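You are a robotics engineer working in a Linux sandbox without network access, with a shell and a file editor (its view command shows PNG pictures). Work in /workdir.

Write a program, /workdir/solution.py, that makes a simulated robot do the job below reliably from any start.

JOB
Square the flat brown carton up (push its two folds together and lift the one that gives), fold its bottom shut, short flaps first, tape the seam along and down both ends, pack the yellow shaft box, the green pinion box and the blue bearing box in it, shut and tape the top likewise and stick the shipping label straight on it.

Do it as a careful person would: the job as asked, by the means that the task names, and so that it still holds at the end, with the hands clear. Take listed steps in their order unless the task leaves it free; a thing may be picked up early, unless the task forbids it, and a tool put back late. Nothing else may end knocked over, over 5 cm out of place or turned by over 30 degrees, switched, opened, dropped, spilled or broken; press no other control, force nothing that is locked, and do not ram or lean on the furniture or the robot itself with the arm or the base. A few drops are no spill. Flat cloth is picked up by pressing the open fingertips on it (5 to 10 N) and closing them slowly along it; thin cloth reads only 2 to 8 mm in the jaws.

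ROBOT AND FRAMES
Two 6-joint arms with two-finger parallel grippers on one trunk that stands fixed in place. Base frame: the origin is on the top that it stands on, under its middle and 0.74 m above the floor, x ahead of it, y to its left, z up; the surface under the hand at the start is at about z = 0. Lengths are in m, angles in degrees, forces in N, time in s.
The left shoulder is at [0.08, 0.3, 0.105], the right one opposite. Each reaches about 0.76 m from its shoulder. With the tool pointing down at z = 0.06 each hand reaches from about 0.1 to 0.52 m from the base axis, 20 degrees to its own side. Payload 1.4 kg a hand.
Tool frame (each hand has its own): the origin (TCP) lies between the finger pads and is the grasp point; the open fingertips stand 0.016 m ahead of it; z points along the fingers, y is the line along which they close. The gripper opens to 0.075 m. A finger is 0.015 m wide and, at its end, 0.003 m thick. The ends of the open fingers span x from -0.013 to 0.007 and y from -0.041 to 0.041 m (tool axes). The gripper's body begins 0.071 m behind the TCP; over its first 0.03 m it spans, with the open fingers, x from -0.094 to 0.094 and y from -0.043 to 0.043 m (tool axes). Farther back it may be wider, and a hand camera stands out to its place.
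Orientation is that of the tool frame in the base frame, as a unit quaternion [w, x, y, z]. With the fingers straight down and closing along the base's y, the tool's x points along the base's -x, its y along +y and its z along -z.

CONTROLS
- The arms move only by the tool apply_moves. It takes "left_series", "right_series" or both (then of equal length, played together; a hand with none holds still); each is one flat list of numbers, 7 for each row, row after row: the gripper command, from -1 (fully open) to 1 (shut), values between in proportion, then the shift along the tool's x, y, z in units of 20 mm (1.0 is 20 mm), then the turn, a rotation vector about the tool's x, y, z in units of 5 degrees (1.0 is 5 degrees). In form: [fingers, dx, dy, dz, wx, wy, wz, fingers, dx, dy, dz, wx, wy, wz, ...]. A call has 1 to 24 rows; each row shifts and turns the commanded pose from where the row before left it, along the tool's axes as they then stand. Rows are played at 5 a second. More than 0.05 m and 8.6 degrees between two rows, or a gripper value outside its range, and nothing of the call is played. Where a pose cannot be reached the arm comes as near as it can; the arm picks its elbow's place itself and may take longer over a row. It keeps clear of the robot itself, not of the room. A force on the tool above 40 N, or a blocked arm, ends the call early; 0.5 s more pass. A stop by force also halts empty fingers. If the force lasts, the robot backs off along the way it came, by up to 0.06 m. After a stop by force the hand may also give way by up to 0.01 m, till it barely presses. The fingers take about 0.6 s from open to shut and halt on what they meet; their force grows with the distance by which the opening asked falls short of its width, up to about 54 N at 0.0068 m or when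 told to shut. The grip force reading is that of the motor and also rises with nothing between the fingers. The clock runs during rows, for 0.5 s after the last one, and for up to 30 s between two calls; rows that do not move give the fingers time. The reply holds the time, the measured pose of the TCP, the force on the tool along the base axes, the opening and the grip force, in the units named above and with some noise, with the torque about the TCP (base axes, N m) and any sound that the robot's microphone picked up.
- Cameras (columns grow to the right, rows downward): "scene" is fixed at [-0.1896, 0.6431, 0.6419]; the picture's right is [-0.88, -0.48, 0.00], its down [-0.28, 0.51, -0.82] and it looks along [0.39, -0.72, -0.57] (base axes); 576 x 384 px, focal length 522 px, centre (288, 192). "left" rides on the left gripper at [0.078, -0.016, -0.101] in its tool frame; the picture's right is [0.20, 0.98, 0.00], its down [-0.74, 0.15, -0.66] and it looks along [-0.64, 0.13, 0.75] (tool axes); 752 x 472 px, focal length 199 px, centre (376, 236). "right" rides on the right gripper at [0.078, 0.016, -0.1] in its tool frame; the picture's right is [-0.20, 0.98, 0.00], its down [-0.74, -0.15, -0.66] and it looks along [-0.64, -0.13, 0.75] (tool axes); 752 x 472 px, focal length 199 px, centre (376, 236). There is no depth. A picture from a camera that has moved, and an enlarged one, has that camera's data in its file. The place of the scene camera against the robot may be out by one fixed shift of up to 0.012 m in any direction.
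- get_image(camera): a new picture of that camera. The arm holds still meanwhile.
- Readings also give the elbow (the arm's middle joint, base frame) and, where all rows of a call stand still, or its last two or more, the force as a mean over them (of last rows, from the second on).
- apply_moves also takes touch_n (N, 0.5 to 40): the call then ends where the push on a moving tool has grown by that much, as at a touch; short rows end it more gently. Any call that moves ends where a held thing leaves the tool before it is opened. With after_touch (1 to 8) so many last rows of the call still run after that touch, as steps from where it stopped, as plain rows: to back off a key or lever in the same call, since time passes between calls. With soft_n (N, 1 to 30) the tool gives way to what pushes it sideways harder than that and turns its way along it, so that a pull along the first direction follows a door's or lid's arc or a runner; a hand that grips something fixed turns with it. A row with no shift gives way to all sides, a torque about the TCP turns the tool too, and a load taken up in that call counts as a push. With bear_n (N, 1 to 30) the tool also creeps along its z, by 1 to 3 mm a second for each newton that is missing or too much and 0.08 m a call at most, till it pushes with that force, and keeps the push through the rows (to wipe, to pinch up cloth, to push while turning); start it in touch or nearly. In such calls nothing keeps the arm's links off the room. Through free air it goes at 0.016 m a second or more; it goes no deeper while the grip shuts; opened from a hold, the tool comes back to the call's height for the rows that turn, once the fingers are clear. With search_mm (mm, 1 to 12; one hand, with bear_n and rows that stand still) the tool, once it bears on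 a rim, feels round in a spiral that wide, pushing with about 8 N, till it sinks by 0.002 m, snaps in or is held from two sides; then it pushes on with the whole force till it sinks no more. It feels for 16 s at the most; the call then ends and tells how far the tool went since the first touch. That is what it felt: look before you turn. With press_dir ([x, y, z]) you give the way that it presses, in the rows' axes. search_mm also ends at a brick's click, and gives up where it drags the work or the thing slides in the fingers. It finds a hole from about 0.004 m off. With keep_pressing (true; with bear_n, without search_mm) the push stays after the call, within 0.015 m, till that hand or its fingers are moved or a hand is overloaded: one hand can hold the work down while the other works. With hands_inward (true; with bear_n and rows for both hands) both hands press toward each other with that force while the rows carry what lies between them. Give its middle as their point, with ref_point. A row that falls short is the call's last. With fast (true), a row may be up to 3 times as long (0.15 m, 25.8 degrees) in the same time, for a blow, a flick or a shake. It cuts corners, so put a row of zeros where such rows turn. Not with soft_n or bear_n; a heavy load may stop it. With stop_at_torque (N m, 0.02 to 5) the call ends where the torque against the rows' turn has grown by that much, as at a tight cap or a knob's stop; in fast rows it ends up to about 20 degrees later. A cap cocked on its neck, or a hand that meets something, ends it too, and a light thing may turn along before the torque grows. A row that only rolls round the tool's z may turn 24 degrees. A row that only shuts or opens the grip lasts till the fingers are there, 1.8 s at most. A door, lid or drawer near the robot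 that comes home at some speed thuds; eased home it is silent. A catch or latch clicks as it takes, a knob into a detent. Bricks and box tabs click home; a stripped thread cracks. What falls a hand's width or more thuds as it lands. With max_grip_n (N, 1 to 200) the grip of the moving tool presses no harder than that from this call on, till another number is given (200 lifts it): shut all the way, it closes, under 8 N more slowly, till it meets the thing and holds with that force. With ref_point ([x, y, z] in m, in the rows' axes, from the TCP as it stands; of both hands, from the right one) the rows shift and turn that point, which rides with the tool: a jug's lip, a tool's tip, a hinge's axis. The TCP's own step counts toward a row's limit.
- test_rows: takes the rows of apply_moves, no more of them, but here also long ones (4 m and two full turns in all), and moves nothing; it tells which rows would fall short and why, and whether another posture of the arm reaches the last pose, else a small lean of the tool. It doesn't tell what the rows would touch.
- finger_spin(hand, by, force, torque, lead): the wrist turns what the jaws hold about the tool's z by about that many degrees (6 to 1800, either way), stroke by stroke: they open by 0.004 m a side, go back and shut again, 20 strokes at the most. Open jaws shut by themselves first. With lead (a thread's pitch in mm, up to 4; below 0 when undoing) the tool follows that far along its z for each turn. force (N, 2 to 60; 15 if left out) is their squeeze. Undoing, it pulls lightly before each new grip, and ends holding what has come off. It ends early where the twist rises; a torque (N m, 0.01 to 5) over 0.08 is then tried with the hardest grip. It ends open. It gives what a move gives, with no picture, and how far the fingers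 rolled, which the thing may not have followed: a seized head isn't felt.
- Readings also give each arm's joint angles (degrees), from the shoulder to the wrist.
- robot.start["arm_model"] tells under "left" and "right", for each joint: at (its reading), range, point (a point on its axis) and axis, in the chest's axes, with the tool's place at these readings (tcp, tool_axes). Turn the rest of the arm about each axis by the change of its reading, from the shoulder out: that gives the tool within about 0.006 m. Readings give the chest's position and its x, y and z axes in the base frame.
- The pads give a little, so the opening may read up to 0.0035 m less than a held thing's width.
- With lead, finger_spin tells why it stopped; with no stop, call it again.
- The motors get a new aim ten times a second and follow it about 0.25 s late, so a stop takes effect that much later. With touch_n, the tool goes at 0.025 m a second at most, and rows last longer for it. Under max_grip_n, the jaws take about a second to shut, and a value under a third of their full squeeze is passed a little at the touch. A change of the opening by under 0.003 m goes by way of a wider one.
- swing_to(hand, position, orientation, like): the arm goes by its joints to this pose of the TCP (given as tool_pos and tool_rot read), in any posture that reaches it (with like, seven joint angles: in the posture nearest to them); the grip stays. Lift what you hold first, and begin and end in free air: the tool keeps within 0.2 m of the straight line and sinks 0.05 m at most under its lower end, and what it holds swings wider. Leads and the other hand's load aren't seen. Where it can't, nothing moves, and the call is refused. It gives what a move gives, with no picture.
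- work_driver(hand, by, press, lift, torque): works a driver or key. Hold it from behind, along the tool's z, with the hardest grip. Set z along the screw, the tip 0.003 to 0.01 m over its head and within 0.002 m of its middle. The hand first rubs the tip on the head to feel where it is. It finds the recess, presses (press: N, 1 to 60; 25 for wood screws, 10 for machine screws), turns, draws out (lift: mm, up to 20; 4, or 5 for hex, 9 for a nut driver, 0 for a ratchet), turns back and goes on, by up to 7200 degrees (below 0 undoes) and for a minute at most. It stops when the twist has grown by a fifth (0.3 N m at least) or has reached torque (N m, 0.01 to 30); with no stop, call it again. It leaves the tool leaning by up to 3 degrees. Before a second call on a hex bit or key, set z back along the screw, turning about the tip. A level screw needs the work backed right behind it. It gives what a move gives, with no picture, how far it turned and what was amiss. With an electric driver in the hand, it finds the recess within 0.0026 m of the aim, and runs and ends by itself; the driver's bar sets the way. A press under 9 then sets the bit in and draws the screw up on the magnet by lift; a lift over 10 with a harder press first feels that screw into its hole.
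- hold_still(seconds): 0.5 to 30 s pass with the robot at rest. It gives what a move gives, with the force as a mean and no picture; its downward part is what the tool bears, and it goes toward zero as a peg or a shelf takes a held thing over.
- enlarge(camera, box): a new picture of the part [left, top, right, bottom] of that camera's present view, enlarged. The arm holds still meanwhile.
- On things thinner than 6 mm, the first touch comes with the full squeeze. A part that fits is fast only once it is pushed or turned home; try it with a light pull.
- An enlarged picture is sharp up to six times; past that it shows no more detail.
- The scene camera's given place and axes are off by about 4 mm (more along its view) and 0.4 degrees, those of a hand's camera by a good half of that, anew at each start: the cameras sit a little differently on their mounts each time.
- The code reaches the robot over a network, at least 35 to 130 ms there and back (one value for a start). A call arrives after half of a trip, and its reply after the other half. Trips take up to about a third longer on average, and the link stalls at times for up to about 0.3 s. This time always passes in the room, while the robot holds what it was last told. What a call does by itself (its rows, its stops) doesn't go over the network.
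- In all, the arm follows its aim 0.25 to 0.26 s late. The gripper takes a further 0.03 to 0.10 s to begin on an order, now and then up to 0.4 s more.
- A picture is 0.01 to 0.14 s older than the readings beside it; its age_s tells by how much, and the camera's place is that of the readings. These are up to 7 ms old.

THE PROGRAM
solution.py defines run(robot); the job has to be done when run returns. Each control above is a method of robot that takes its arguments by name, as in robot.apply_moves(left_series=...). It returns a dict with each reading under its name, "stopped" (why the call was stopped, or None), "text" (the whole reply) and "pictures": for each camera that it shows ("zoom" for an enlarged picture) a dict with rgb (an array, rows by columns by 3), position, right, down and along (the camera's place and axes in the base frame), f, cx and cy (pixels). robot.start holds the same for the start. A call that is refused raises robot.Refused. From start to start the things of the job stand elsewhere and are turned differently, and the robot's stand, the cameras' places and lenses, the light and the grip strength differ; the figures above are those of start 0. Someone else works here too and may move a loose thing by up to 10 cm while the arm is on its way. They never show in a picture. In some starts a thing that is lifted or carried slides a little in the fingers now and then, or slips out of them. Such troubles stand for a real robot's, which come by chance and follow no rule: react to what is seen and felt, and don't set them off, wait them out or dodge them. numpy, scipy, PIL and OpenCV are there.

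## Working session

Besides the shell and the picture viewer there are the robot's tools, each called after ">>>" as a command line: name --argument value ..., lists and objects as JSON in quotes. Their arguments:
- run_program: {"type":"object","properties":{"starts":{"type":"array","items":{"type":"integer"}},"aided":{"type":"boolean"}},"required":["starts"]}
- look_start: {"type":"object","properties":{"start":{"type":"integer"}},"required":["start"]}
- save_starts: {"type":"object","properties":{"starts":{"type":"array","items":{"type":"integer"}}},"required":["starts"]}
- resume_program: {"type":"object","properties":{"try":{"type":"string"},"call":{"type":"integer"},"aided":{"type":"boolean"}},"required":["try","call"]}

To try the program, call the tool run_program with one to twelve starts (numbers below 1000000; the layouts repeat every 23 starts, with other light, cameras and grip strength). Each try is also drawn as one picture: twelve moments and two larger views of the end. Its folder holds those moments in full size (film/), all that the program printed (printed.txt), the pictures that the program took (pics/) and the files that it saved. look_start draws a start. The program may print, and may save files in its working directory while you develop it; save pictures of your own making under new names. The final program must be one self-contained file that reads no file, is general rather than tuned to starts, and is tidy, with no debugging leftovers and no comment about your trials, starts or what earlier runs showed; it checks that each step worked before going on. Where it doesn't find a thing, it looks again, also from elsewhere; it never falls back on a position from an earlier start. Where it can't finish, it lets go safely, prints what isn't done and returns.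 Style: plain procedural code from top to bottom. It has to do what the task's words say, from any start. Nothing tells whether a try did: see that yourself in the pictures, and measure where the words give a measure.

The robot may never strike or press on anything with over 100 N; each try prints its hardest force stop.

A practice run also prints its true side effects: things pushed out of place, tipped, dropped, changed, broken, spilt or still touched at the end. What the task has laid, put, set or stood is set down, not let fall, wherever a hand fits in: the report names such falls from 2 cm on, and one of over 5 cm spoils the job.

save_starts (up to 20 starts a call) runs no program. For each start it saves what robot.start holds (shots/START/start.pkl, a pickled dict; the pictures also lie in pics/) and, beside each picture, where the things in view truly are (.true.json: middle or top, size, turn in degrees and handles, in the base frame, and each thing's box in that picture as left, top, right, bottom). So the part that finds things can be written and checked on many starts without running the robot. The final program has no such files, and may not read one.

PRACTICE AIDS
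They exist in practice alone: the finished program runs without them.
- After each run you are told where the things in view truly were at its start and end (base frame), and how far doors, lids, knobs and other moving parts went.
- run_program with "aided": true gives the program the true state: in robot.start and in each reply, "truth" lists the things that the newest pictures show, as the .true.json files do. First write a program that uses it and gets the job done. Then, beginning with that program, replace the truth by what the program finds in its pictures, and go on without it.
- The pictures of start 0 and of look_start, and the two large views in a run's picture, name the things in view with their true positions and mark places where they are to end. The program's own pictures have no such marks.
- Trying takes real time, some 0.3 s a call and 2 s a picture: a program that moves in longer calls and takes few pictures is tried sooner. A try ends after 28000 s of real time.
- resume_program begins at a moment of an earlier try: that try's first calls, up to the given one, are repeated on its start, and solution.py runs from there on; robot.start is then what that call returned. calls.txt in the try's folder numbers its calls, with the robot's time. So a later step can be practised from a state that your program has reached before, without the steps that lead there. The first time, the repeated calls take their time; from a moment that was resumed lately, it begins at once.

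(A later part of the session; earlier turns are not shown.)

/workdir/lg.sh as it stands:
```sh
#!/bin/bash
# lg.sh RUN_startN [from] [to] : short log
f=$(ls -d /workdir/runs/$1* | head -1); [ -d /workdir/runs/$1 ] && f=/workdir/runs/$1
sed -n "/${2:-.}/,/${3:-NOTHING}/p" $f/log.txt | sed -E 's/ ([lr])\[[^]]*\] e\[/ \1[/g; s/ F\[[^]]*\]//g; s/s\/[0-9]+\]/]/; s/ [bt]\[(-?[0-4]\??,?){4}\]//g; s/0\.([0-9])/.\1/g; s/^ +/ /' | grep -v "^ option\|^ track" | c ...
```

```bash
cd /workdir && wc -l src/* && cat holds.py astride.py && python3 holds.py 082
```

```text
    40 src/aid.py
    90 src/calibrate.py
   210 src/carton.py
   131 src/dbg.py
    28 src/dbgtail.py
   132 src/fit.py
   175 src/kin.py
    98 src/label.py
    73 src/main.py
   448 src/motion.py
    92 src/pictures.py
    63 src/room.py
   298 src/see.py
   130 src/shapes.py
   306 src/steps.py
   291 src/tape.py
  2605 total
import glob,re,pickle,sys,numpy as np
for d in sorted(glob.glob(f'runs/{sys.argv[1]}_*')):
    L=open(d+'/log.txt').read().splitlines()
    R=pickle.load(open(d+'/rec.pkl','rb'))
    out=[]
    for l in L:
        if ' hold: ' in l and 'w0.00' not in l:
            t=int(re.match(r'\[(\d+)s',l)[1])
            rs=[r for r in R if r[0]=='right' and t-0.6<r[1]<t+12]
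            f=re.search(r'up([+-])z.* b\[(.*?)\] t\[(.*?)\]',l)
            fl=(f[2] if f[1]=='-' else f[3]).split(',')[1::2] if f else '?'
            roll=[np.degrees(np.arcsin(r[3][2,1])) for r in rs]
            lag=[1000*np.linalg.norm(r[2][:3,3]-r[3][:3,3]) for r in rs]
            out.append(f"{'/'.join(fl)} roll {roll[0]:.0f},{roll[min(4,len(roll)-1)]:.0f} lag {lag[0]:.0f},{max(lag):.0f}")
    print(d[5:].replace('start',''),int(d.split('start')[1])%23,' | '.join(out))
exec(open('/workdir/off.py').read())
import re
A=[]
for d in sorted(glob.glob('runs/07[349]_*')+glob.glob('runs/08[0-9]_*')):
    L=open(d+'/log.txt').read().splitlines(); R=pickle.load(open(d+'/rec.pkl','rb'))
    before=None
    for i,l in enumerate(L):
        f=re.search(r'K\[(.*?)\] yaw(\S+) up([+-])z.* b\[(.*?)\] t\[(.*?)\]',l)
        if not f: continue
        st=([float(x) for x in f[1].split()],wrap(float(f[2]),180),[float(x.strip('?')) for x in (f[4] if f[3]=='-' else f[5]).split(',')[1::2]])
        if before and ' hold: ' in l and re.search(r'option right (15[78]|16[12]|2[012][0-9]) ',L[i-1]+L[i-2]):
            t=int(re.match(r'\[(\d+)s',l)[1]); S=flat_pose(*before[0][:2],before[1],before[0][2]+0.053)
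            rs=[r for r in R if r[0]=='right' and t-12<r[1]<t+0.6 and abs(at(inv(S),at(r[2],TIP))[2]-0.07)<0.006]
            if rs:
                r=rs[-1]; aim=at(inv(S),at(r[2],TIP)); p=at(inv(S),at(r[3],TIP)); bf=at(inv(S),at(r[3],[(0.005,0.04,0.016),(0.005,-0.04,0.016)]))
                mv=at(inv(S),st[0])
                A.append([*(1000*(p-aim)),1000*bf[0,1],1000*bf[1,1],1000*bf[0,2],1000*bf[1,0],*before[2],1000*mv[0],1000*mv[1],*st[2]])
                if min(st[2])<88 or abs(mv[1])>0.005: print(d[5:],np.round(A[-1]).astype(int))
        before=st
A=np.array(A)
for k,n in enumerate('lagx lagy lagz backy fronty backz frontx f1 f3 mvx mvy'.split()): print('  ',n,np.percentile(A[:,k],[0,5,25,50,75,95,100]).round(0))
082_161 0 90/90 roll 0,1 lag 78,87 | 90/90 roll 48,49 lag 66,66 | 90/90 roll 0,1 lag 78,87
082_162 1 90/90 roll 1,1 lag 74,87 | 90/90 roll 48,49 lag 68,68 | 90/90 roll 1,1 lag 79,87
082_163 2 90/90 roll -0,0 lag 77,87 | 90/90 roll 0,0 lag 78,91
082_164 3 78/67 roll 0,0 lag 86,87 | 90/90 roll 1,1 lag 74,87 | 90/90 roll 1,1 lag 80,88 | 90/90 roll 33,34 lag 55,55
082_166 5 89/90 roll 0,1 lag 76,87 | 78/68 roll 1,1 lag 85,87
082_168 7 90/90 roll 1,1 lag 73,87 | 90/90 roll 1,1 lag 80,87 | 90/90 roll 1,1 lag 79,90 | 90/90 roll 34,34 lag 56,56
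082_173 12 90/90 roll 1,1 lag 76,87 | 90/90 roll 48,49 lag 67,67
082_175 14 90/90 roll 1,1 lag 75,87
082_179 18 90/90 roll 1,1 lag 77,87 | 90/90 roll 1,1 lag 79,86
082_180 19 90/90 roll -0,1 lag 66,87 | 90/90 roll 1,1 lag 78,87
082_182 21 90/90 roll 1,1 lag 74,87 | 90/90 roll 1,1 lag 78,87
082_202 18 90/90 roll 1,1 lag 76,88 | 90/90 roll 48,49 lag 67,67 | 90/90 roll 0,1 lag 81,89
```

```bash
cd /workdir && cat src/steps.py src/room.py src/main.py
```

```text
# ---------------------------------------------------------------- the small boxes

def box_holds(name, tilts):
    """The tool's poses from above, in a box's frame, that take it across its width, and the cost of each."""
    length, _, height = BOXES[name]
    reach = (length - 0.053) / 2 if length > 0.07 else 0.014
    turn, tilt, along = grid(range(0, 360, 180 if length > 0.07 else 90), tilts, np.linspace(-reach, reach, 5) if len(tilts) > 1 else 0)
    level = np.maximum(0.005 + np.abs(tilt) / 9000, height - 0.024) - height / 2
    return placing(np.outer(along, X) + np.outer(level, Z), pointing(turn, tilt, 0)), np.abs(tilt) / 150 + 8 * (along / length) ** 2


def box_balls(name, held):
    length, width, height = BOXES[name]
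    ends = np.array([length - height, 0, 0]) / 2
    rows = [string_of(-ends + y * Y, ends + y * Y, 0.55 * height, 3) for y in ((height - width) / 2, (width - height) / 2)]
    return carried(held, np.vstack(rows))


def choose_hold(name, places, tilts):
    """How to hold a box, and at which of some places it can then be set down."""
    hand, (holds, cost) = STATE["packer"], box_holds(name, tilts)
    starts, ends = PLACE[name] @ holds, np.array(places)[:, None] @ holds
    cost = cost + awkwardness(hand, np.stack([starts, shifted(starts, 0.04 * Z)], 1), GRIP[hand], [carton_at()] * 2, but=("carton", name))
    cost = cost + awkwardness(hand, ends.reshape(-1, 1, 4, 4), BOXES[name][1], [carton_at()], but=("carton", name)).reshape(len(places), -1)
    for k in np.argsort(cost.min(0)):
        print("   pick", name, k, cost[:, k].min().round(2)) if cost[:, k].min() < 6 else 0  # DBG
        if cost[:, k].min() < 6 and allowed(hand, [raised(hand, starts[k], 0.06), starts[k]]):
            return holds[k], places[cost[:, k].argmin()]
    raise NoRoom(f"the hand can't get at the {name}")


def pick_box(name, places, tilts):
    """Take a box so that it can be set down at one of the places. Returns that place and the tool's pose on the box."""
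    hand, (length, width, _) = STATE["packer"], BOXES[name]
    GRIP[hand] = min(0.075, width + 0.024)
    for _ in range(4):
        held, place = choose_hold(name, places, tilts)
        planned = PLACE[name] @ held
        travel(hand, raised(hand, planned, 0.06))
        if still_there(name, hand):
            break
    else:
        raise Trouble(f"the {name} can't be made out")
    alike = PLACE[name] @ pose(R=rot(Z, range(0, 360, 180 if length > 0.07 else 90)))
    hold = min(alike @ held, key=lambda T: gap(T, planned)[1])
    go(hand, [shifted(hold, 0.035 * Z), hold], 0.08)
    jaws(hand, 0.0, max_grip_n=30)
    if abs(opening(hand) - width) > 0.008:
        raise Slipped(f"the {name} is not in the fingers")
    carrying(hand, box_balls(name, inv(held)))
    STATE["picked"] = name, hold @ inv(held), held
    del WORLD[name]
    go(hand, raised(hand, hold, 0.06))
    return place, held


def lost(name, hand):
    """Open the hand that has missed or lost a thing, and find that again."""
    below = tool(hand)[:3, 3] * (1, 1, 0)
    carrying(hand)
    set_aim(hand, tool(hand))
    jaws(hand, 0.075)
    if AIM[hand][2, 3] < 0.07:
        go(hand, raised(hand, AIM[hand], 0.06))
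    search(name, hand, below)


def set_box_down(name, place, held, over=0.05, slide=np.zeros(3)):
    """Come down from a height, at last along the box's own lean, slide a bit and let go."""
    hand, end, lean = STATE["packer"], place @ held, place[:3, 2] * (1, 1, 0)
    way = [raised(hand, shifted(end, min(height - 0.012, 0.05) * lean - slide), height) for height in np.linspace(over, 0.012, 1 + int(over / 0.03))]
    travel(hand, way[0])
    if over > HEIGHT:
        carton_stayed()
    if go(hand, way[1:], 0.1) and tool(hand)[2, 3] > end[2, 3] + 0.02:
        go(hand, way[0])
        raise Trouble(f"the {name} met something on its way down")
    sh("low", [hand])  # DBG
    go(hand, shifted(end, -0.002 * Z), 0.04)
    jaws(hand, BOXES[name][1] + 0.01)
    carrying(hand)
    put(name, place)
    go(hand, way[::-1])


def move_box(name, places, tilts, *descent):
    """Carry a box to one of the places."""
    hand = STATE["packer"]
    for _ in range(4):
        try:
            set_box_down(name, *pick_box(name, places, tilts), *descent)
            print("   set", name, PLACE[name][:3, 3].round(3), {k: v for k, v in truth().get(name, {}).items() if k in ("centre", "yaw", "tilt")})  # DBG
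            return
        except Slipped:
            lost(name, hand)
    raise Trouble(f"the {name} could not be moved")


# For each box: its place along and across the carton, its lean, the fingers' tilt, and how far it slides along the floor.
PACKING = ((0.045, 0.046, 10, 13, 0.028), (0.085, -0.03, -13, 34, 0.03), (0.018, -0.03, -13, 13, 0.0))


def outline(T, size):
    x, y = grid(np.linspace(-0.5, 0.5, 7) * size[0], np.linspace(-0.5, 0.5, 3) * size[1])
    return carried(T, np.column_stack([x, y, 0 * x, 0 * x]))


def set_aside(name):
    """Move a box to a free spot in front of the packing arm."""
    side, size = SIDE[STATE["packer"]], BOXES[name]
    xs, yaws = ((0.255,), (0, 180)) if size[0] > 0.07 else ((0.215, 0.287, 0.36), (0, 90, 180, 270))
    spots = [flat_pose(x, side * y, yaw, size[2] / 2) for x, y, yaw in zip(*grid(xs, (0.23, 0.308, 0.345, 0.38), yaws))]
    spots = [T for T in spots if (inv(STATE["edge"]) @ T)[0, 3] < -0.022]
    room = np.array([min(0.014, off_blocks(outline(T, size), things(name))) + 0.1 * side * T[1, 3] for T in spots])
    move_box(name, [T for T, r in zip(spots, room) if r > room.max() - 0.002], np.linspace(-30, 30, 9))


def floor_frame():
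    return seam_frame() @ pose((CARD - HEIGHT) * Z)


def is_packed(name):
    return np.all(np.abs(at(inv(floor_frame()), PLACE[name][:3, 3]))[:2] < (LENGTH / 2, WIDTH / 2))


def look_inside():
    """Make sure that each box shows in the carton. Glare may hide its colour from one side, but not from all."""
    hand, floor, missing = STATE["packer"], floor_frame(), list(BOXES)
    inside = at(floor, np.stack(np.meshgrid(np.arange(-0.115, 0.115, 0.002), np.arange(-0.08, 0.08, 0.002), 0.025), -1)[:, :, 0])
    for eye in ((0, 0, 0.36), (-0.07, 0, 0.3), (0.1, 0.04, 0.3), (0.08, -0.05, 0.3), (-0.04, 0.07, 0.3)):
        colours = sampled(look(hand, at(floor, eye), floor[:3, 3]), inside)["colours"]
        shares = {name: np.count_nonzero(colours & LOOKS[name][1][0][1]) * 0.002 ** 2 / np.prod(BOXES[name][:2]) for name in BOXES}
        print("   inside", np.round(list(shares.values()), 2))  # DBG
        missing = [name for name in missing if shares[name] < 0.1]
        if not missing:
            return
    for name in missing:
        search(name, hand, floor[:3, 3])
        if not is_packed(name):
            STATE["packed"].remove(name)
            raise Trouble(f"the {name} is not in the carton")
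        del WORLD[name]


def pack():
    """The long box goes along one wall and the two small ones along the other; the hand leans off the wall."""
    bring(level_pose(SEAM_HEADING))
    for name, (x, y, lean, tilt, slide) in zip(BOXES, PACKING):
        if name in STATE["packed"]:
            continue
        floor = floor_frame()
        place = floor @ pose((x, y, BOXES[name][2] / 2 + abs(lean) / 2500), rot(X, lean))
        how = place @ pose(R=rot(Z, range(0, 360, 180 if BOXES[name][0] > 0.07 else 90))), [tilt], 0.21, slide * floor[:3, 0]
        try:
            move_box(name, *how)
        except NoRoom:
            set_aside(name)
            move_box(name, *how)
        STATE["packed"].add(name)
        del WORLD[name]
    look_inside()


# ---------------------------------------------------------------- squaring the carton up

def lying_frame():
    """On the table under the wall that the carton lies on, x toward the fold that rises."""
    x, y, _ = carton_at()[1][0][:3, 3]
    return flat_pose(x, y, bearing(CARTON["K"][:3, 0]))


def slide_flat(start, goal, spots, blocks_at=None):
    """Slide a flat thing to another pose under two fingertips. For each hand there are some spots on it to choose from."""
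    path = np.array([blend(start, goal, s) for s in (0, 0, 0.25, 0.5, 0.75, 1, 1)])
    options, extra = {}, {}
    for hand in SIDE:
        k, toward, tilt, roll = grid(range(len(spots[hand])), np.arange(0, 360, 20), (10, 20, 30, 40), (-90, -45, 0, 45, 90))
        on_it = path @ placing(spots[hand][k], pointing(toward, tilt, roll))[:, None]
        options[hand] = shifted(on_it, np.outer((0.03, 0, 0, 0, 0, 0, 0.03), Z))
        extra[hand], GRIP[hand] = tilt / 200 - np.linalg.norm(spots[hand][k], axis=1), 0.0
    tracks = best_pair(options, 0.0, blocks_at and [blocks_at(T) for T in path], extra, ("carton", LEAFLET) if blocks_at else ("carton",))
    for hand in SIDE:
        travel(hand, tracks[hand][0])
    carton_stayed()
    for hand in SIDE:
        tracks[hand] = shifted(tracks[hand], feel(hand, tracks[hand][1], -Z))
    ways = {hand: unit(track[-1, :3, 3] - track[0, :3, 3]) for hand, track in tracks.items()}
    move({hand: [pressing(hand, T, (at(T, TIP), -6 * Z + 3 * ways[hand] * (k > 0))) for k, T in enumerate(track[1:-1])]
          for hand, track in tracks.items()}, 0.06)
    sh("dragged")  # DBG
    move({hand: track[-2:] for hand, track in tracks.items()})


def short_of_feeder():
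    """How far back the flat carton has to lie, so that the hand at its far fold stays clear of the label's feeder."""
    hand, along = STATE["pusher"], lying_pose()[:3, 0]
    T = placing(at(lying_pose(), (LENGTH / 2 + WIDTH + 0.017) * X) + 0.007 * Z, pointing(bearing(-along), 25, 90 * SIDE[hand]))
    gripper = np.vstack([finger_balls(0), palm_balls(hand)])
    return max(np.arange(0, 0.11, 0.015), key=lambda back: min(0.025, off_blocks(carried(shifted(T, -back * along), gripper), WORLD[LABEL])))


def draw_to_middle():
    """Slide the flat carton to where both hands reach its folds."""
    pusher, goal = STATE["pusher"], lying_pose() @ pose((0.005 - short_of_feeder()) * X, rot(X, 90))
    spots = {pusher: np.column_stack(grid((0.11, 0.15, 0.19), (-0.03, 0.03), 0.013)),
             OTHER[pusher]: np.column_stack(grid((-0.09, -0.06), (-0.03, 0.03), 0.013))}
    for _ in range(5):
        C, before = lying_frame(), CARTON["K"]
        if gap(C, goal)[0] < 0.02 and gap(C, goal)[1] < 4:
            return
        slide_flat(C, goal, spots)
        set_carton(K=goal @ inv(C) @ before)
        see_carton((blend(before, CARTON["K"], 0.6), 2))
    raise Trouble("the flat carton does not slide")


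def sheared(corner):
    """The lying carton's pose at another corner angle."""
    return CARTON["K"] @ carton_walls(CARTON["corner"])[1][0] @ inv(carton_walls(corner)[1][0])


def set_on_fold(hand, T, along):
    """The flat carton only gives when the fingers' edge pushes on its upper layer. Returns the shift of T that gets it there."""
    down = feel(hand, shifted(T, 0.012 * along), -Z, 0.006, 0.024) + 0.006 * Z
    wanted = at(tool(hand), TIP)[2] + 0.0076
    for _ in range(4):
        shift = down + feel(hand, shifted(T, down), -along, 0.012, 0.04)
        go(hand, pressing(hand, shifted(T, shift), (at(T, TIP) + shift, -5 * along)), 0.06)
        miss = wanted - at(tool(hand), TIP)[2]
        print(f"   edge {10.1 - 1000 * miss:.1f}")  # DBG
        if abs(miss) < 0.0012:
            break
        down = down + 0.8 * miss * Z
    return shift


def push_folds_together(seconds):
    """Stop one fold with a hand, push the other one up and over, and hold the corners bent past square for a while.

    A carton that lies short of the work place is slid there on the way."""
    pusher, stopper = STATE["pusher"], OTHER[STATE["pusher"]]
    C, corner = lying_frame(), CARTON["corner"]
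    along, flat = C[:3, 0], corner < 15
    angles = np.array([2, 5, 10, 20, 32, 45, 60, 75, 90, 105, 118, 130])
    angles = angles if flat else np.array([corner - 10, corner - 5, *angles[angles > corner]])
    radius = WIDTH + (0.002 if flat else -0.008)
    folds = at(C, np.column_stack([LENGTH / 2 + radius * cos(angles), 0 * angles, CARD + radius * sin(angles)]))
    ways = unit(at(C, (-LENGTH / 2, 0, 0)) - folds)
    pushes = np.interp(angles, *(((2, 5, 10, 60, 90, 135), (5, 7, 10, 10, 7, 5)) if flat else ((corner, 135), (0, 5))))[:, None] * ways
    slide = flat * short_of_feeder() * along
    folds[-4:] += slide
    askew, tilt, lean, roll = grid((-10, 0, 10), np.arange(-10, 31, 5), np.arange(-30, 31, 10), (-90, 90))
    axes = rot(along, lean) @ pointing(bearing(-along) + askew, tilt, roll)
    options = placing((folds + 0.003 * along)[:, None], axes, TIP - 0.003 * Z)
    extra = [((tilt - np.interp(a, (10, 75), (25, 0))) / (6 + a / 4)) ** 2 + (lean / (10 + a)) ** 2 + (askew / 30) ** 2 for a in angles]
    track = options[range(len(angles)), best_track(pusher, shifted(options, 0.01 * (Z + along)), 0.0, extra)]
    stops = placing(at(C, (-0.133, 0, 0.002)), pointing(bearing(along) + np.array([5, 13]) * SIDE[stopper], [22, 46], 90 * SIDE[stopper]))

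    approach({stopper: [shifted(stops[0], 0.04 * Z - 0.01 * along)], pusher: [shifted(track[0], 0.012 * along + 0.04 * flat * Z)]})
    carton_stayed()
    stops = shifted(stops, feel(stopper, stops[0], -Z) - 0.004 * Z + np.outer((0, 1), slide))
    go(stopper, stops[0])
    if flat:
        track = shifted(track, set_on_fold(pusher, track[0], along))
    else:
        track[2:] = shifted(track[2:], -0.012 * along)
    pressed = np.array([pressing(pusher, T, (at(T, TIP), push)) for T, push in zip(track, pushes)])
    sh("in")  # DBG
    for k, T in enumerate(pressed[:-4]):
        go(pusher, T, 0.06)
        sh("up", [pusher])  # DBG
        if lag(pusher) @ along > 0.065:
            go(pusher, [*pressed[k::-1], shifted(track[0], 0.012 * along)], 0.06)
            raise Trouble("the flat carton does not give")
    # Fingers that are pushed along the table wedge against it, so they are raised for this.
    clear = [pressing(stopper, T, (at(T, TIP), 4 * flat * along)) for T in shifted(stops, 0.009 * Z)]
    move({pusher: pressed[[-5, -4, -4]], stopper: [*clear, stops[1]]}, 0.07)
    sh("90")  # DBG
    go(pusher, pressed[-3:], 0.1)
    pause(seconds)
    sh("136")  # DBG
    go(pusher, shifted(tool(pusher), np.outer((0, 0.04, 0.11), along) + np.outer((0, 0.04, 0.08), Z)), 0.06)
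    nudge(stopper, 0.05 * Z - 0.04 * along)
    others = [(sheared(angle), angle) for angle in (2, 50)]
    set_carton(K=shifted(sheared(85), slide - 0.01 * along), corner=85)
    see_carton(*others)
    sh("rest", [])  # DBG


def lying_pose():
    return pose(WORK, rot(Z, 90 * SIDE[STATE["pusher"]])) @ pose(0.03 * X, rot(X, -90))


def square_up():
    """The card springs back, but less each time that it is bent."""
    for _ in range(8):
        if CARTON["corner"] > 86:
            return
        if CARTON["corner"] < 15:
            draw_to_middle()
        elif gap(on_table(lying_pose()), sheared(90))[0] > 0.04 or gap(lying_pose(), CARTON["K"])[1] > 10:
            bring(lying_pose())
        push_folds_together(np.clip(0.6 * (84 - CARTON["corner"]), 0.5, 7))
    raise Trouble("the carton does not stay square")


# ---------------------------------------------------------------- making room, and putting things back

def move_leaflet(goal):
    """Slide it by the two ends of its foot plate."""
    spots = {hand: np.column_stack(grid((-0.02, 0.02, 0.06), side * (LEAFLET_FOOT[1] / 2 - 0.022), 0.002)) for hand, side in SIDE.items()}
    for _ in range(4):
        before = PLACE[LEAFLET]
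        if gap(before, goal)[0] < 0.02 and gap(before, goal)[1] < 6:
            return
        slide_flat(before, goal, spots, leaflet_blocks)
        put_leaflet(goal)
        see_leaflet(overview() + [take("scene")], [blend(before, goal, s) for s in np.linspace(0, 1, 5)])
    raise Trouble("the leaflet does not slide")


def gun_lying(x, y, yaw):
    """The gun's pose on the table, given by the place where it is held."""
    return flat_pose(x, y, yaw, GUN_LEVEL) @ pose(-GUN_HOLD[:3, 3] * (1, 1, 0))


def pass_gun(giver, goal):
    """Get the gun to a place on the other hand's side, by way of a spot that both hands reach."""
    if SIDE[giver] * (PLACE[GUN] @ GUN_HOLD)[1, 3] > 0.1:
        spots = np.array([gun_lying(*place) for place in zip(*grid(np.arange(0.22, 0.39, 0.02), np.arange(-0.08, 0.09, 0.02), range(120, 241, 10)))])
        cost = np.exp(-off_blocks(np.array([carried(G, GUN_BALLS) for G in spots]), things(GUN)) / 0.02)
        for hand in SIDE:
            ways = np.array([[T, *gun_lifted(hand, T)] for T in spots @ GUN_HOLD])
            lifted = arm_balls(hand, inverse(hand, ways[:, -1])[0], carried(inv(GUN_HOLD), GUN_BALLS))
            room = np.minimum(off_blocks(lifted, things(GUN)), off_itself(hand, lifted))
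            cost += awkwardness(hand, ways, 0.06, but=[GUN]) + np.exp(-room / 0.02)
        print("   hand over", (spots[cost.argmin()] @ GUN_HOLD)[:2, 3], round(bearing(spots[cost.argmin()][:3, 0])), cost.min().round(2))  # DBG
        STATE["gun rest"] = spots[cost.argmin()]
        with_gun(giver)
        travel(giver, rest_pose(giver))
    if gap(PLACE[GUN], goal)[0] > 0.05:
        STATE["gun rest"] = goal
        with_gun(OTHER[giver])


def make_room():
    """Clear the work place, and lay the gun where the hand that tapes can take it."""
    for name in BOXES:
        if np.min(SIDE[STATE["packer"]] * outline(PLACE[name], BOXES[name])[:, 1]) < 0.27:
            set_aside(name)
    if LEAFLET in PLACE:
        move_leaflet(STATE["edge"] @ pose((-0.135, min(STATE["homes"][LEAFLET][1, 3], -0.15), 0)))
    if nearer_hand(STATE["homes"][GUN][:3, 3]) != TAPER:
        pass_gun(HOLDER, gun_lying(0.48, 0.34, -90))


def put_things_back():
    """Undo what was done to make room; the carton has to give way for that."""
    gun_passed = nearer_hand(STATE["gun home"][:3, 3]) != TAPER
    if gun_passed or LEAFLET in PLACE:
        bring(shifted(level_pose(75), (-0.03, 0.2, 0)), 0.025)
    if gun_passed:
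        pass_gun(TAPER, STATE["gun home"])
    if LEAFLET in PLACE:
        see_leaflet(overview() + [take("scene")], [PLACE[LEAFLET]])
        move_leaflet(STATE["homes"][LEAFLET])
    let_go()


# ---------------------------------------------------------------- the job

def stand_bottom_up():
    if abs(CARTON["K"][2, 1]) > 0.9:
        square_up()
    turn_over(lying_pose(), lying_pose() @ pose(-0.03 * X, rot(X, -90)))


def stand_upright():
    """End over end, in two goes; askew in between if the hands have to pass the leaflet."""
    taped = STATE.setdefault("taped", taping_pose())
    R = STATE.setdefault("bottom up", level_pose(0)[:3, :3])
    on_end = pose(WORK + 0.042 * X, rot(Z, -14 * (LEAFLET in PLACE)) @ rot(Y, 90) @ R)
    turn_over(taped, on_end, pose(WORK, rot(Z, SEAM_HEADING) @ rot(Y, 180) @ R))


def let_go():
    """Take the hands off the work and put down what they hold."""
    draw_back()
    if "gun rest" in STATE:
        with_gun(STATE["gun hand"])
    if len(LOAD[STATE["packer"]]):
        set_box_down(*STATE["picked"])
    for hand in SIDE:
        travel(hand, rest_pose(hand))


STEPS = [("find the things", survey),
         ("make room", make_room),
         ("square the carton up", square_up),
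         ("stand it bottom up", stand_bottom_up),
         ("fold the bottom shut", fold_shut),
         ("tape the bottom", tape_seam),
         ("stand it upright", stand_upright),
         ("pack the boxes", pack),
         ("fold the top shut", fold_shut),
         ("tape the top", tape_seam),
         ("stick the label on", stick_label),
         ("put things back", put_things_back)]


def attempt(what, step):
    """Do a step; when it goes wrong, let go, look again and begin it anew. Tells whether it got done."""
    troubles = Trouble, STATE["robot"].Refused
    for tried in range(4):
        try:
            if tried and step is not survey:
                see_carton()
            step()
            return True
        except troubles as trouble:
            print(f"Could not {what}: {trouble}.")
            import traceback; print("      at", *[f"{f.name}:{f.lineno}" for f in traceback.extract_tb(trouble.__traceback__)][1:])  # DBG
            mark("trouble")  # DBG
            if tried >= STATE.get("patience", 9): return False  # DBG
        try:
            let_go()
        except troubles as trouble:
            print(f"Could not let go: {trouble}.")
    return False


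def run(robot):
    connect(robot)
    STATE.update(packer=HOLDER, packed=set())
    for k, (what, step) in enumerate(STEPS):
        if not attempt(what, step):
            print("Not done:", ", ".join(what for what, _ in STEPS[k:]))
            return
        mark(what)  # DBG
    print("Done.")
```

```bash
cd /workdir && cat src/tape.py
```

```text
# ---------------------------------------------------------------- taping

def seam_frame():
    """In the middle of the carton's upper face, x along the seam and away from the robot."""
    K = CARTON["K"]
    return flat_pose(K[0, 3], K[1, 3], wrap(bearing(K[:3, 0]), 180), K[2, 3] + (HEIGHT + CARD) / 2)


def gun_hold(hand):
    """How to hold the gun where it lies and where it is to lie: from straight above, or leaning as far as the reach asks for."""
    holds = GUN_HOLD @ pose(R=rot(Y, -np.arange(0, 41, 4)))
    margins = [inverse(hand, G @ holds)[1] for G in (PLACE[GUN], STATE.get("gun rest", PLACE[GUN]))]
    return holds[np.argmax(np.minimum(np.min(margins, 0), 14))]


def gun_lifted(hand, T):
    """Two poses on the way up from the table; far out, the hand has to come nearer as it rises."""
    inward = (arm_base(hand) - T[:3, 3]) * (1, 1, 0)
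    nearer = np.clip(np.linalg.norm(inward) - 0.3, 0, 0.07)
    return shifted(T, np.outer((0.025, 0.09), Z) + np.outer((nearer / 7, nearer), unit(inward)))


def roll_colours(hand):
    """What the hand's camera shows on each square millimetre of the held gun's roll."""
    x, y = np.mgrid[-ROLL:ROLL:0.001, -ROLL:ROLL:0.001]
    picture = take(hand)
    picture["robot"][:] = False
    side = at(tool(hand) @ inv(STATE["gun hold"]), ROLL_MIDDLE + np.stack([x, y, 0 * x + 0.025], -1))
    return sampled(picture, side)["colours"] * (np.hypot(x, y) < ROLL - 0.006)


def gun_stayed(hand):
    """Make sure that the red hub shows as it did when the gun was taken; if not, the gun has slid and is laid down."""
    before, now = STATE["roll"], roll_colours(hand)
    changed = cv2.erode(np.uint8((before | now) & (RED | ORANGE) == RED | ORANGE), np.ones((2, 2))).sum()
    print("   hub", changed, np.count_nonzero(before & RED), np.count_nonzero(now & RED), np.count_nonzero(now & ORANGE))  # DBG
    if changed > 200:
        put_gun_down(hand)
        raise Slipped("the tape gun has slid in the fingers")


def take_gun(hand):
    GRIP[hand] = 0.075
    for _ in range(3):
        travel(hand, raised(hand, PLACE[GUN] @ gun_hold(hand), 0.07))
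        if still_there(GUN, hand):
            break
    STATE["gun hold"] = gun_hold(hand)
    STATE.setdefault("gun home", PLACE[GUN])
    STATE.setdefault("gun rest", PLACE[GUN])
    T = PLACE[GUN] @ STATE["gun hold"]
    GRIP[hand] = 0.06
    go(hand, [raised(hand, T, 0.06), shifted(T, 0.025 * Z), T], 0.08)
    jaws(hand, 0.0, max_grip_n=200)
    if abs(opening(hand) - 0.022) > 0.006:
        raise Slipped("the tape gun is not in the fingers")
    carrying(hand, carried(inv(STATE["gun hold"]), GUN_BALLS), 3.9)
    STATE["roll"] = roll_colours(hand)
    del WORLD[GUN]
    go(hand, gun_lifted(hand, T), 0.08)


def put_gun_down(hand):
    T = STATE["gun rest"] @ STATE["gun hold"]
    low, high = gun_lifted(hand, T)
    travel(hand, high)
    go(hand, [low, shifted(T, 0.006 * Z)], 0.08)
    carrying(hand)
    go(hand, T, 0.02)
    jaws(hand, 0.06)
    go(hand, [shifted(T, 0.025 * Z), raised(hand, T, 0.07)])
    put(GUN, STATE["gun rest"])
    still_there(GUN, hand)
    if gap(PLACE[GUN] @ STATE["gun hold"], T)[0] > 0.035:
        raise Slipped("the tape gun does not lie where it should")
    del STATE["gun rest"]


def gun_frame(S, x, z, lean):
    return S @ pose((x, 0, z), rot(Y, -lean) @ np.column_stack([-X, Z, Y]))


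def gun_pose(S, x, z, lean, ahead=0.0, up=0.0):
    """The command that brings the roller to a place in the seam's plane and lets it press ahead and upward."""
    T = gun_frame(S, x, z, lean) @ STATE["gun hold"]
    return pressing(TAPER, T, (at(S, (x, 0, z)), S[:3, :3] @ (ahead, 0, up)))


# The roller's way: place along the seam, height over it, the handle's slope, and the push ahead and upward.
# It rounds the far edge with little force, for there the soft arm would let it run away.
OUT = LENGTH / 2 + CARD + ROLLER
ONTO_THE_END = [(-OUT - 0.025, -0.024, 76, 0, 0), (-OUT, -0.024, 76, 1, 0), (-OUT, -0.024, 76, 5, 0)]
UP_THE_END = [(-OUT, -0.048, 76, 5.5, 0), (-OUT, -0.025, 76, 5.5, 0), (-OUT, -0.002, 76, 5.5, 0)]
OVER_THE_EDGE = [(-OUT, height, 76, 4.4, 0) for height in np.arange(0.007, 0.05, 0.007)]
ONTO_THE_SEAM = [(-OUT + 0.026, ROLLER, 76, 0.5, -1), (-OUT + 0.026, ROLLER, 76, 0.7, -5), (-0.09, ROLLER, 77, 0.7, -6.5)]
HANDLE_BACK = [(-0.09, ROLLER, slope, 0.5, -5) for slope in (83, 89)]
ALONG_THE_SEAM = [(-0.06, ROLLER, 77, 0.5, -6.5), (0, ROLLER, 68, 0.5, -6.5), (0.06, ROLLER, 54, 0.5, -6.5)]
ROUND_THE_EDGE = [(0.118, ROLLER, 40, 0.3, -6), (OUT - ROLLER, ROLLER, 35, 0, -2.5), (OUT + 0.008, 0.004, 32, 0, -1), (OUT + 0.006, -0.01, 28, 0, -0.5)]
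DOWN_THE_END = [(OUT, -0.013, 25, -6.5, -0.5), (OUT, -0.055, 27, -6.5, -0.5)]
CUT_OFF = [(OUT, -0.05, slope, -4, 0) for slope in (45, 53, 60, 66)]


def swept(S, way):
    """The balls that the arm with the gun fills on a way."""
    poses = np.array([gun_pose(S, *step[:3]) for step in way])
    return arm_balls(TAPER, inverse(TAPER, poses)[0], gripper_balls(TAPER)).reshape(-1, 4)


def roller():
    return (inv(seam_frame()) @ tool(TAPER) @ inv(STATE["gun hold"]))[:3, 3]


def holding(T, ahead):
    """The command with which the free hand holds the carton down against the roller's push.

    An arm that is told to be more than 0.1 m from where it is counts as blocked."""
    told = pressing(HOLDER, T, (at(T, TIP), -(16 if abs(ahead) >= 1 else 12) * Z - 0.3 * ahead * seam_frame()[:3, 0]))
    return blend(told, T, np.clip((gap(tool(HOLDER), told)[0] - 0.087) / gap(T, told)[0], 0, 1))


def roll(way, held):
    """Lead the gun along a way, steering it back to the seam, while the other hand keeps pressing. Returns what was heard."""
    steer, STATE["heard"] = STATE["steer"], ""
    for step in way:
        for _ in range(2):
            stopped = move({TAPER: gun_pose(seam_frame() @ pose(steer), *step), HOLDER: holding(held, step[3])}, 0.05, 22)
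            gunlog(step)  # DBG
            if not stopped:
                break
        _, aside, height = roller()
        if step[0] < 0.1 and (abs(aside) > 0.028 or height < step[1] - 0.025):
            raise Trouble("the roller has run off the seam")
        steer[1] = np.clip(steer[1] - 0.5 * aside, -0.012, 0.012)
    return STATE["heard"]


def stick(way, held):
    """Roll from a way's first place to its last. If no tape is heard coming off, the seam must lie to one side."""
    for aside in (0, -0.011, 0.022, -0.033):
        set_carton(K=shifted(CARTON["K"], aside * seam_frame()[:3, 1]))
        if aside: print("   stop: aside", aside)  # DBG
        roll(way[:1], held)
        if "rip" in roll(way[1:], held):
            return
    raise Trouble("the tape does not take")


def hold_down(spots, towards, rolls, width, way):
    """Press the free hand's fingers on the carton, where the gun will pass them by. Returns the pose that touches.

    Open fingers come from higher up, astride the seam, and take both long flaps down with them."""
    hand, S, astride = HOLDER, seam_frame(), width > 0.05
    k, toward, tilt, roll = grid(range(len(spots)), towards, np.arange(10, 61, 5), rolls)
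    options = S @ touching(np.array(spots)[k], pointing(toward, tilt, roll), -Z, width)
    blocks = [carton_at(**{upper_end(): [90] * 4})] * 2
    high, low = best_option(hand, np.stack([shifted(options, (0.065 if astride else 0.03) * Z), options], 1), width, blocks,
                            [swept(S, way) + (0, 0, 0, 0.018)] * 2, tilt / 150)
    GRIP[hand] = width
    travel(hand, high)
    if astride:
        carton_stayed()
    go(hand, [low, pressing(hand, low, (at(low, TIP), -8 * Z))], 0.06)
    go(hand, holding(low, 1), 0.06)
    sh("hold", [hand])  # DBG
    return low


def lift_off(held, dodges=()):
    """Take the free hand off the carton. If the other arm is in its way, that tries some other stands."""
    for dodge in (*dodges, None):
        if not go(HOLDER, [held, shifted(held, 0.03 * Z)], 0.08):
            return
        if dodge:
            roll([dodge], held)
    raise Trouble("the arms are in each other's way")


def bring_gun():
    carton_stayed()
    travel(TAPER, gun_pose(seam_frame(), -OUT - 0.04, 0, 76))
    gun_stayed(TAPER)


def lay_tape():
    """Up the near end, along the seam and down the far end. Where the roller meets the card tells how to correct its way."""
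    steer = STATE["steer"] = np.zeros(3)
    held = hold_down([(0.078, 0.008, 0)], np.arange(-40, 41, 5), 0, 0.075, UP_THE_END + ONTO_THE_SEAM)
    stick(ONTO_THE_END, held)
    steer[0] = np.clip(roller()[0] + OUT - 0.004, -0.015, 0.018)
    stick(UP_THE_END, held)
    steer[0] = np.clip(roller()[0] + OUT - 0.004, steer[0], steer[0] + 0.014)
    for step in OVER_THE_EDGE:
        if roller()[0] - steer[0] < 0.013 - OUT:
            roll([step], held)
    stick(ONTO_THE_SEAM, held)
    set_carton(**{upper_end(): [90] * 4})
    lift_off(held, HANDLE_BACK)
    held = hold_down([(x, -0.063, 0) for x in (-0.03, 0, 0.03)], np.arange(50, 131, 10), (-90, 0, 90), 0.01, ONTO_THE_SEAM + ALONG_THE_SEAM + ROUND_THE_EDGE + DOWN_THE_END)
    roll(ALONG_THE_SEAM, held)
    steer[2] = top = np.clip(roller()[2] - ROLLER, -0.008, 0.015)
    for _ in range(3):
        roll(ROUND_THE_EDGE, held)
        steer[2] -= np.clip(roller()[2] - top - ROUND_THE_EDGE[-1][1], 0, 0.008)
        roll(DOWN_THE_END[:1], held)
        if roller()[2] < top + 0.004:
            break
        steer[2] -= 0.005
    stick(DOWN_THE_END, held)
    for step in CUT_OFF:
        if "snap" in roll([step], held):
            break
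    roll([(OUT + 0.05, -0.06, step[2], 0, 0), (OUT + 0.05, 0.03, 58, 0, 0)], held)
    lift_off(held)


def with_gun(hand, *actions):
    """Take the gun, do some things with it and put it down; take it up again whenever it slips out on the way."""
    STATE["gun hand"] = hand
    for action in (*actions, lambda: put_gun_down(hand)):
        for tries_left in (3, 2, 1, 0):
            try:
                if not WEIGHT[hand]:
                    take_gun(hand)
                action()
                break
            except Slipped:
                lost(GUN, hand)
                if not tries_left or action is lay_tape:
                    raise


def is_taped(tails):
    """Whether tape shows all along the seam and so far down both ends. Taped card is richer in colour."""
    S, end = seam_frame(), LENGTH / 2 + CARD
    along, across = np.arange(-end - tails, end + tails, 0.002), np.linspace(-0.07, 0.07, 71)
    below = np.maximum(np.abs(along) - end, 0)
    track = np.column_stack([np.clip(along, -end, end), 0 * along, -below])
    outward = np.where(below[:, None] > 0, np.outer(np.sign(along), X), Z)
    pictures = [look(TAPER, at(S, (0.22, 0.12, 0.06)), at(S, (0.1, 0, -0.03))),
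                look(HOLDER, at(S, (-0.25, -0.12, 0.12)), at(S, (-0.1, 0, -0.03)))]
    taped = np.zeros(len(track), bool)
    for picture in pictures + overview():
        strip = sampled(picture, at(S, track[:, None] + np.outer(across, Y)))
        richness = np.log((strip["rgb"][..., 0] + 1.0) / (strip["rgb"][..., 2] + 1.0))
        plain = np.median(richness[:, np.abs(across) > 0.045], 1)
        sides = [np.median(richness[:, np.abs(across - y) < 0.005], 1) for y in (-0.007, 0.007)]
        in_view = np.sum(outward * unit(at(inv(S), picture["pose"][:3, 3]) - track), 1) > 0.3
        taped |= in_view & (plain > 0.2) & (np.minimum(*sides) > plain + 0.2)
    print("   tape", "".join("#" if t else "." for t in taped[::2]))  # DBG
    return np.convolve(taped, np.ones(5), "valid").all()


def taping_pose():
    """The carton in the work place, swung round the holding arm so far that the gun's handle will clear what stands beyond it."""
    def room(swing):
        S = swing @ flat_pose(*WORK[:2], SEAM_HEADING, HEIGHT)
        return min(0.03, off_blocks(carried(gun_frame(S, *DOWN_THE_END[-1][:3]), GUN_BALLS), things("carton", GUN, *BOXES)))

    swings = pose(arm_base(HOLDER), rot(Z, range(8))) @ pose(-arm_base(HOLDER))
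    return max(swings, key=room) @ level_pose(SEAM_HEADING)


def tape_seam():
    """Lay a strip along the seam, and another one if that has left a gap."""
    for tails in (0.056, 0.038, 0.038):
        bring(taping_pose())
        with_gun(TAPER, bring_gun, lay_tape)
        mark("tape laid")  # DBG
        see_carton()
        if is_taped(tails):
            return
    raise Trouble("the tape does not cover the seam")


def fold_shut():
    """Short flaps first, then the long ones, which stay half up until they are taped."""
    for _ in range(5):
        flaps = CARTON[upper_end()]
        if min(flaps[0::2]) < 70 and max(flaps[1::2]) < 40:
            bring(level_pose(SEAM_HEADING if upper_end() == "top" else 90))
            crease_short_flaps()
        elif min(flaps[1::2]) < 40:
            bring(level_pose(SEAM_HEADING) if upper_end() == "top" else taping_pose())
            crease_long_flaps()
        else:
            return
        see_carton()
        mark("flaps")  # DBG
    raise Trouble("the flaps do not stay down")
```

```bash
cd /workdir && ls runs/082_start175 && W=170 ./lg.sh 082_start175 | grep -v "^#" | head -40; echo ......; W=170 ./lg.sh 082_start175 "stand it upright" | grep -v "^#" | head -40
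```

```text
calls.txt
film
film.png
log.txt
pics
pics.pkl
printed.txt
rec.pkl
snaps.pkl
solution.py
 calibration 4213 .79 [ .1  .2  .1  2.7  .2 -.5] [-.1  .1  .1  2.6  1.7  2.7]
== call 68: calibrated
 marks ahead 1
 edge .368 0 .053
 saw tape gun 22 [.199 .489] .79 err [-2  0] .3
 saw shipping label 22 [.036 .549] .88 err [-6 -1] .3
 saw yellow shaft box 22 [ .155 -.061] .65 err [-2  0] 1.0
 saw green pinion box 22 [ .153 -.234] .82 err [-3 -6] .9
 saw blue bearing box 22 [ .283 -.072] .78 err [-2 -2] -.1
 carton .94 c2 err [-6 -1  0] [0 0 0] c.0
 slots [np.float64(.62), np.float64(.05)]
== call 70: find the things
 pick yellow shaft box 67 .12
 saw yellow shaft box right [ .159 -.063] .54 err [ 2 -2] .7
 saw yellow shaft box right [ .159 -.063] .76 err [ 2 -2] .9
[105] low: r[1 -1 0] 0d w.0347 | K[.185 .24 .007] yaw90 up-y~0 c2
 set yellow shaft box [ .255 -.38   .017] {'centre': [.253, -.381, .017], 'yaw': 18.0, 'tilt': 0}
 pick green pinion box 66 .53
 saw green pinion box right [ .147 -.317] .81 err [ 1 -4] -1.6
Could not make room: the hand can't get at the green pinion box.
 at make_room:2316 set_aside:1692 move_box:1668 pick_box:1614 choose_hold:1606
== call 86: trouble
 carton .94 c2 err [-6  2  0] [0 0 0] c.0
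 pick blue bearing box 22 .14
 saw blue bearing box right [ .284 -.071] .80 err [-1 -1] -.1
[132] low: r[-1 0 -1] 0d w.0519 | K[.185 .24 .007] yaw90 up-y~0 c2
 set blue bearing box [ .287 -.308  .01 ] {'centre': [.287, -.307, .01], 'yaw': 9.0, 'tilt': 0}
== call 107: make room
 pair 1782 363 cost -.04 -.01 room .102
 touch [-.0001  .0001] True
 touch [-.002  -.0016] True
[154] dragged: l[-5 3 5] 1d r[5 7 7] 2d | K[.255 .115 .007] yaw89 up-y~0 c2
 carton .97 c2 err [-4  1  0] [0 0 0] c.0
 touch [.0005 .0002] True
 touch [.0049 .0046] True
 touch [.0138 .0139] True
 edge 8.1
 touch [.0147 .0149] True
 edge 9.8
[190] in: l[8 18 -8] 5d r[2 -2 4] 0d | K[.255 .105 .007] yaw88 up-y~0 c2
......
== call 315: stand it upright
 pick yellow shaft box 1 .86
 saw yellow shaft box right [ .255 -.382] .65 err [ 2 -1] -.6
 saw yellow shaft box right [ .255 -.382] .62 err [ 2 -1] -.4
 saw yellow shaft box right [ .255 -.382] .72 err [ 2 -1] -.2
[529] low: r[2 -5 3] 0d w.0351 | K[.244 -.003 .052] yaw-155 up+z~0 c91 b[90,90,90,90]
 set yellow shaft box [.265 .056 .029] {'centre': [.263, .054, .024], 'yaw': -156.0, 'tilt': 0}
Could not pack the boxes: the hand can't get at the green pinion box.
 at pack:1734 set_aside:1692 move_box:1668 pick_box:1614 choose_hold:1606
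== call 328: trouble
 carton .95 c92 err [-1 -1  1] [0 0 0] c1.4
 carton .90 c92 err [-1 -1  1] [ 0  0 -1] c1.4
Could not pack the boxes: the hand can't get at the green pinion box.
 at pack:1734 set_aside:1692 move_box:1668 pick_box:1614 choose_hold:1606
== call 337: trouble
 carton .94 c92 err [-3 -1  1] [0 0 1] c1.4
 carton .90 c92 err [-3 -1  1] [0 0 0] c1.4
Could not pack the boxes: the hand can't get at the green pinion box.
 at pack:1734 set_aside:1692 move_box:1668 pick_box:1614 choose_hold:1606
== call 346: trouble
Not done: pack the boxes, fold the top shut, tape the top, stick the label on, put things back
== call 346: end
```

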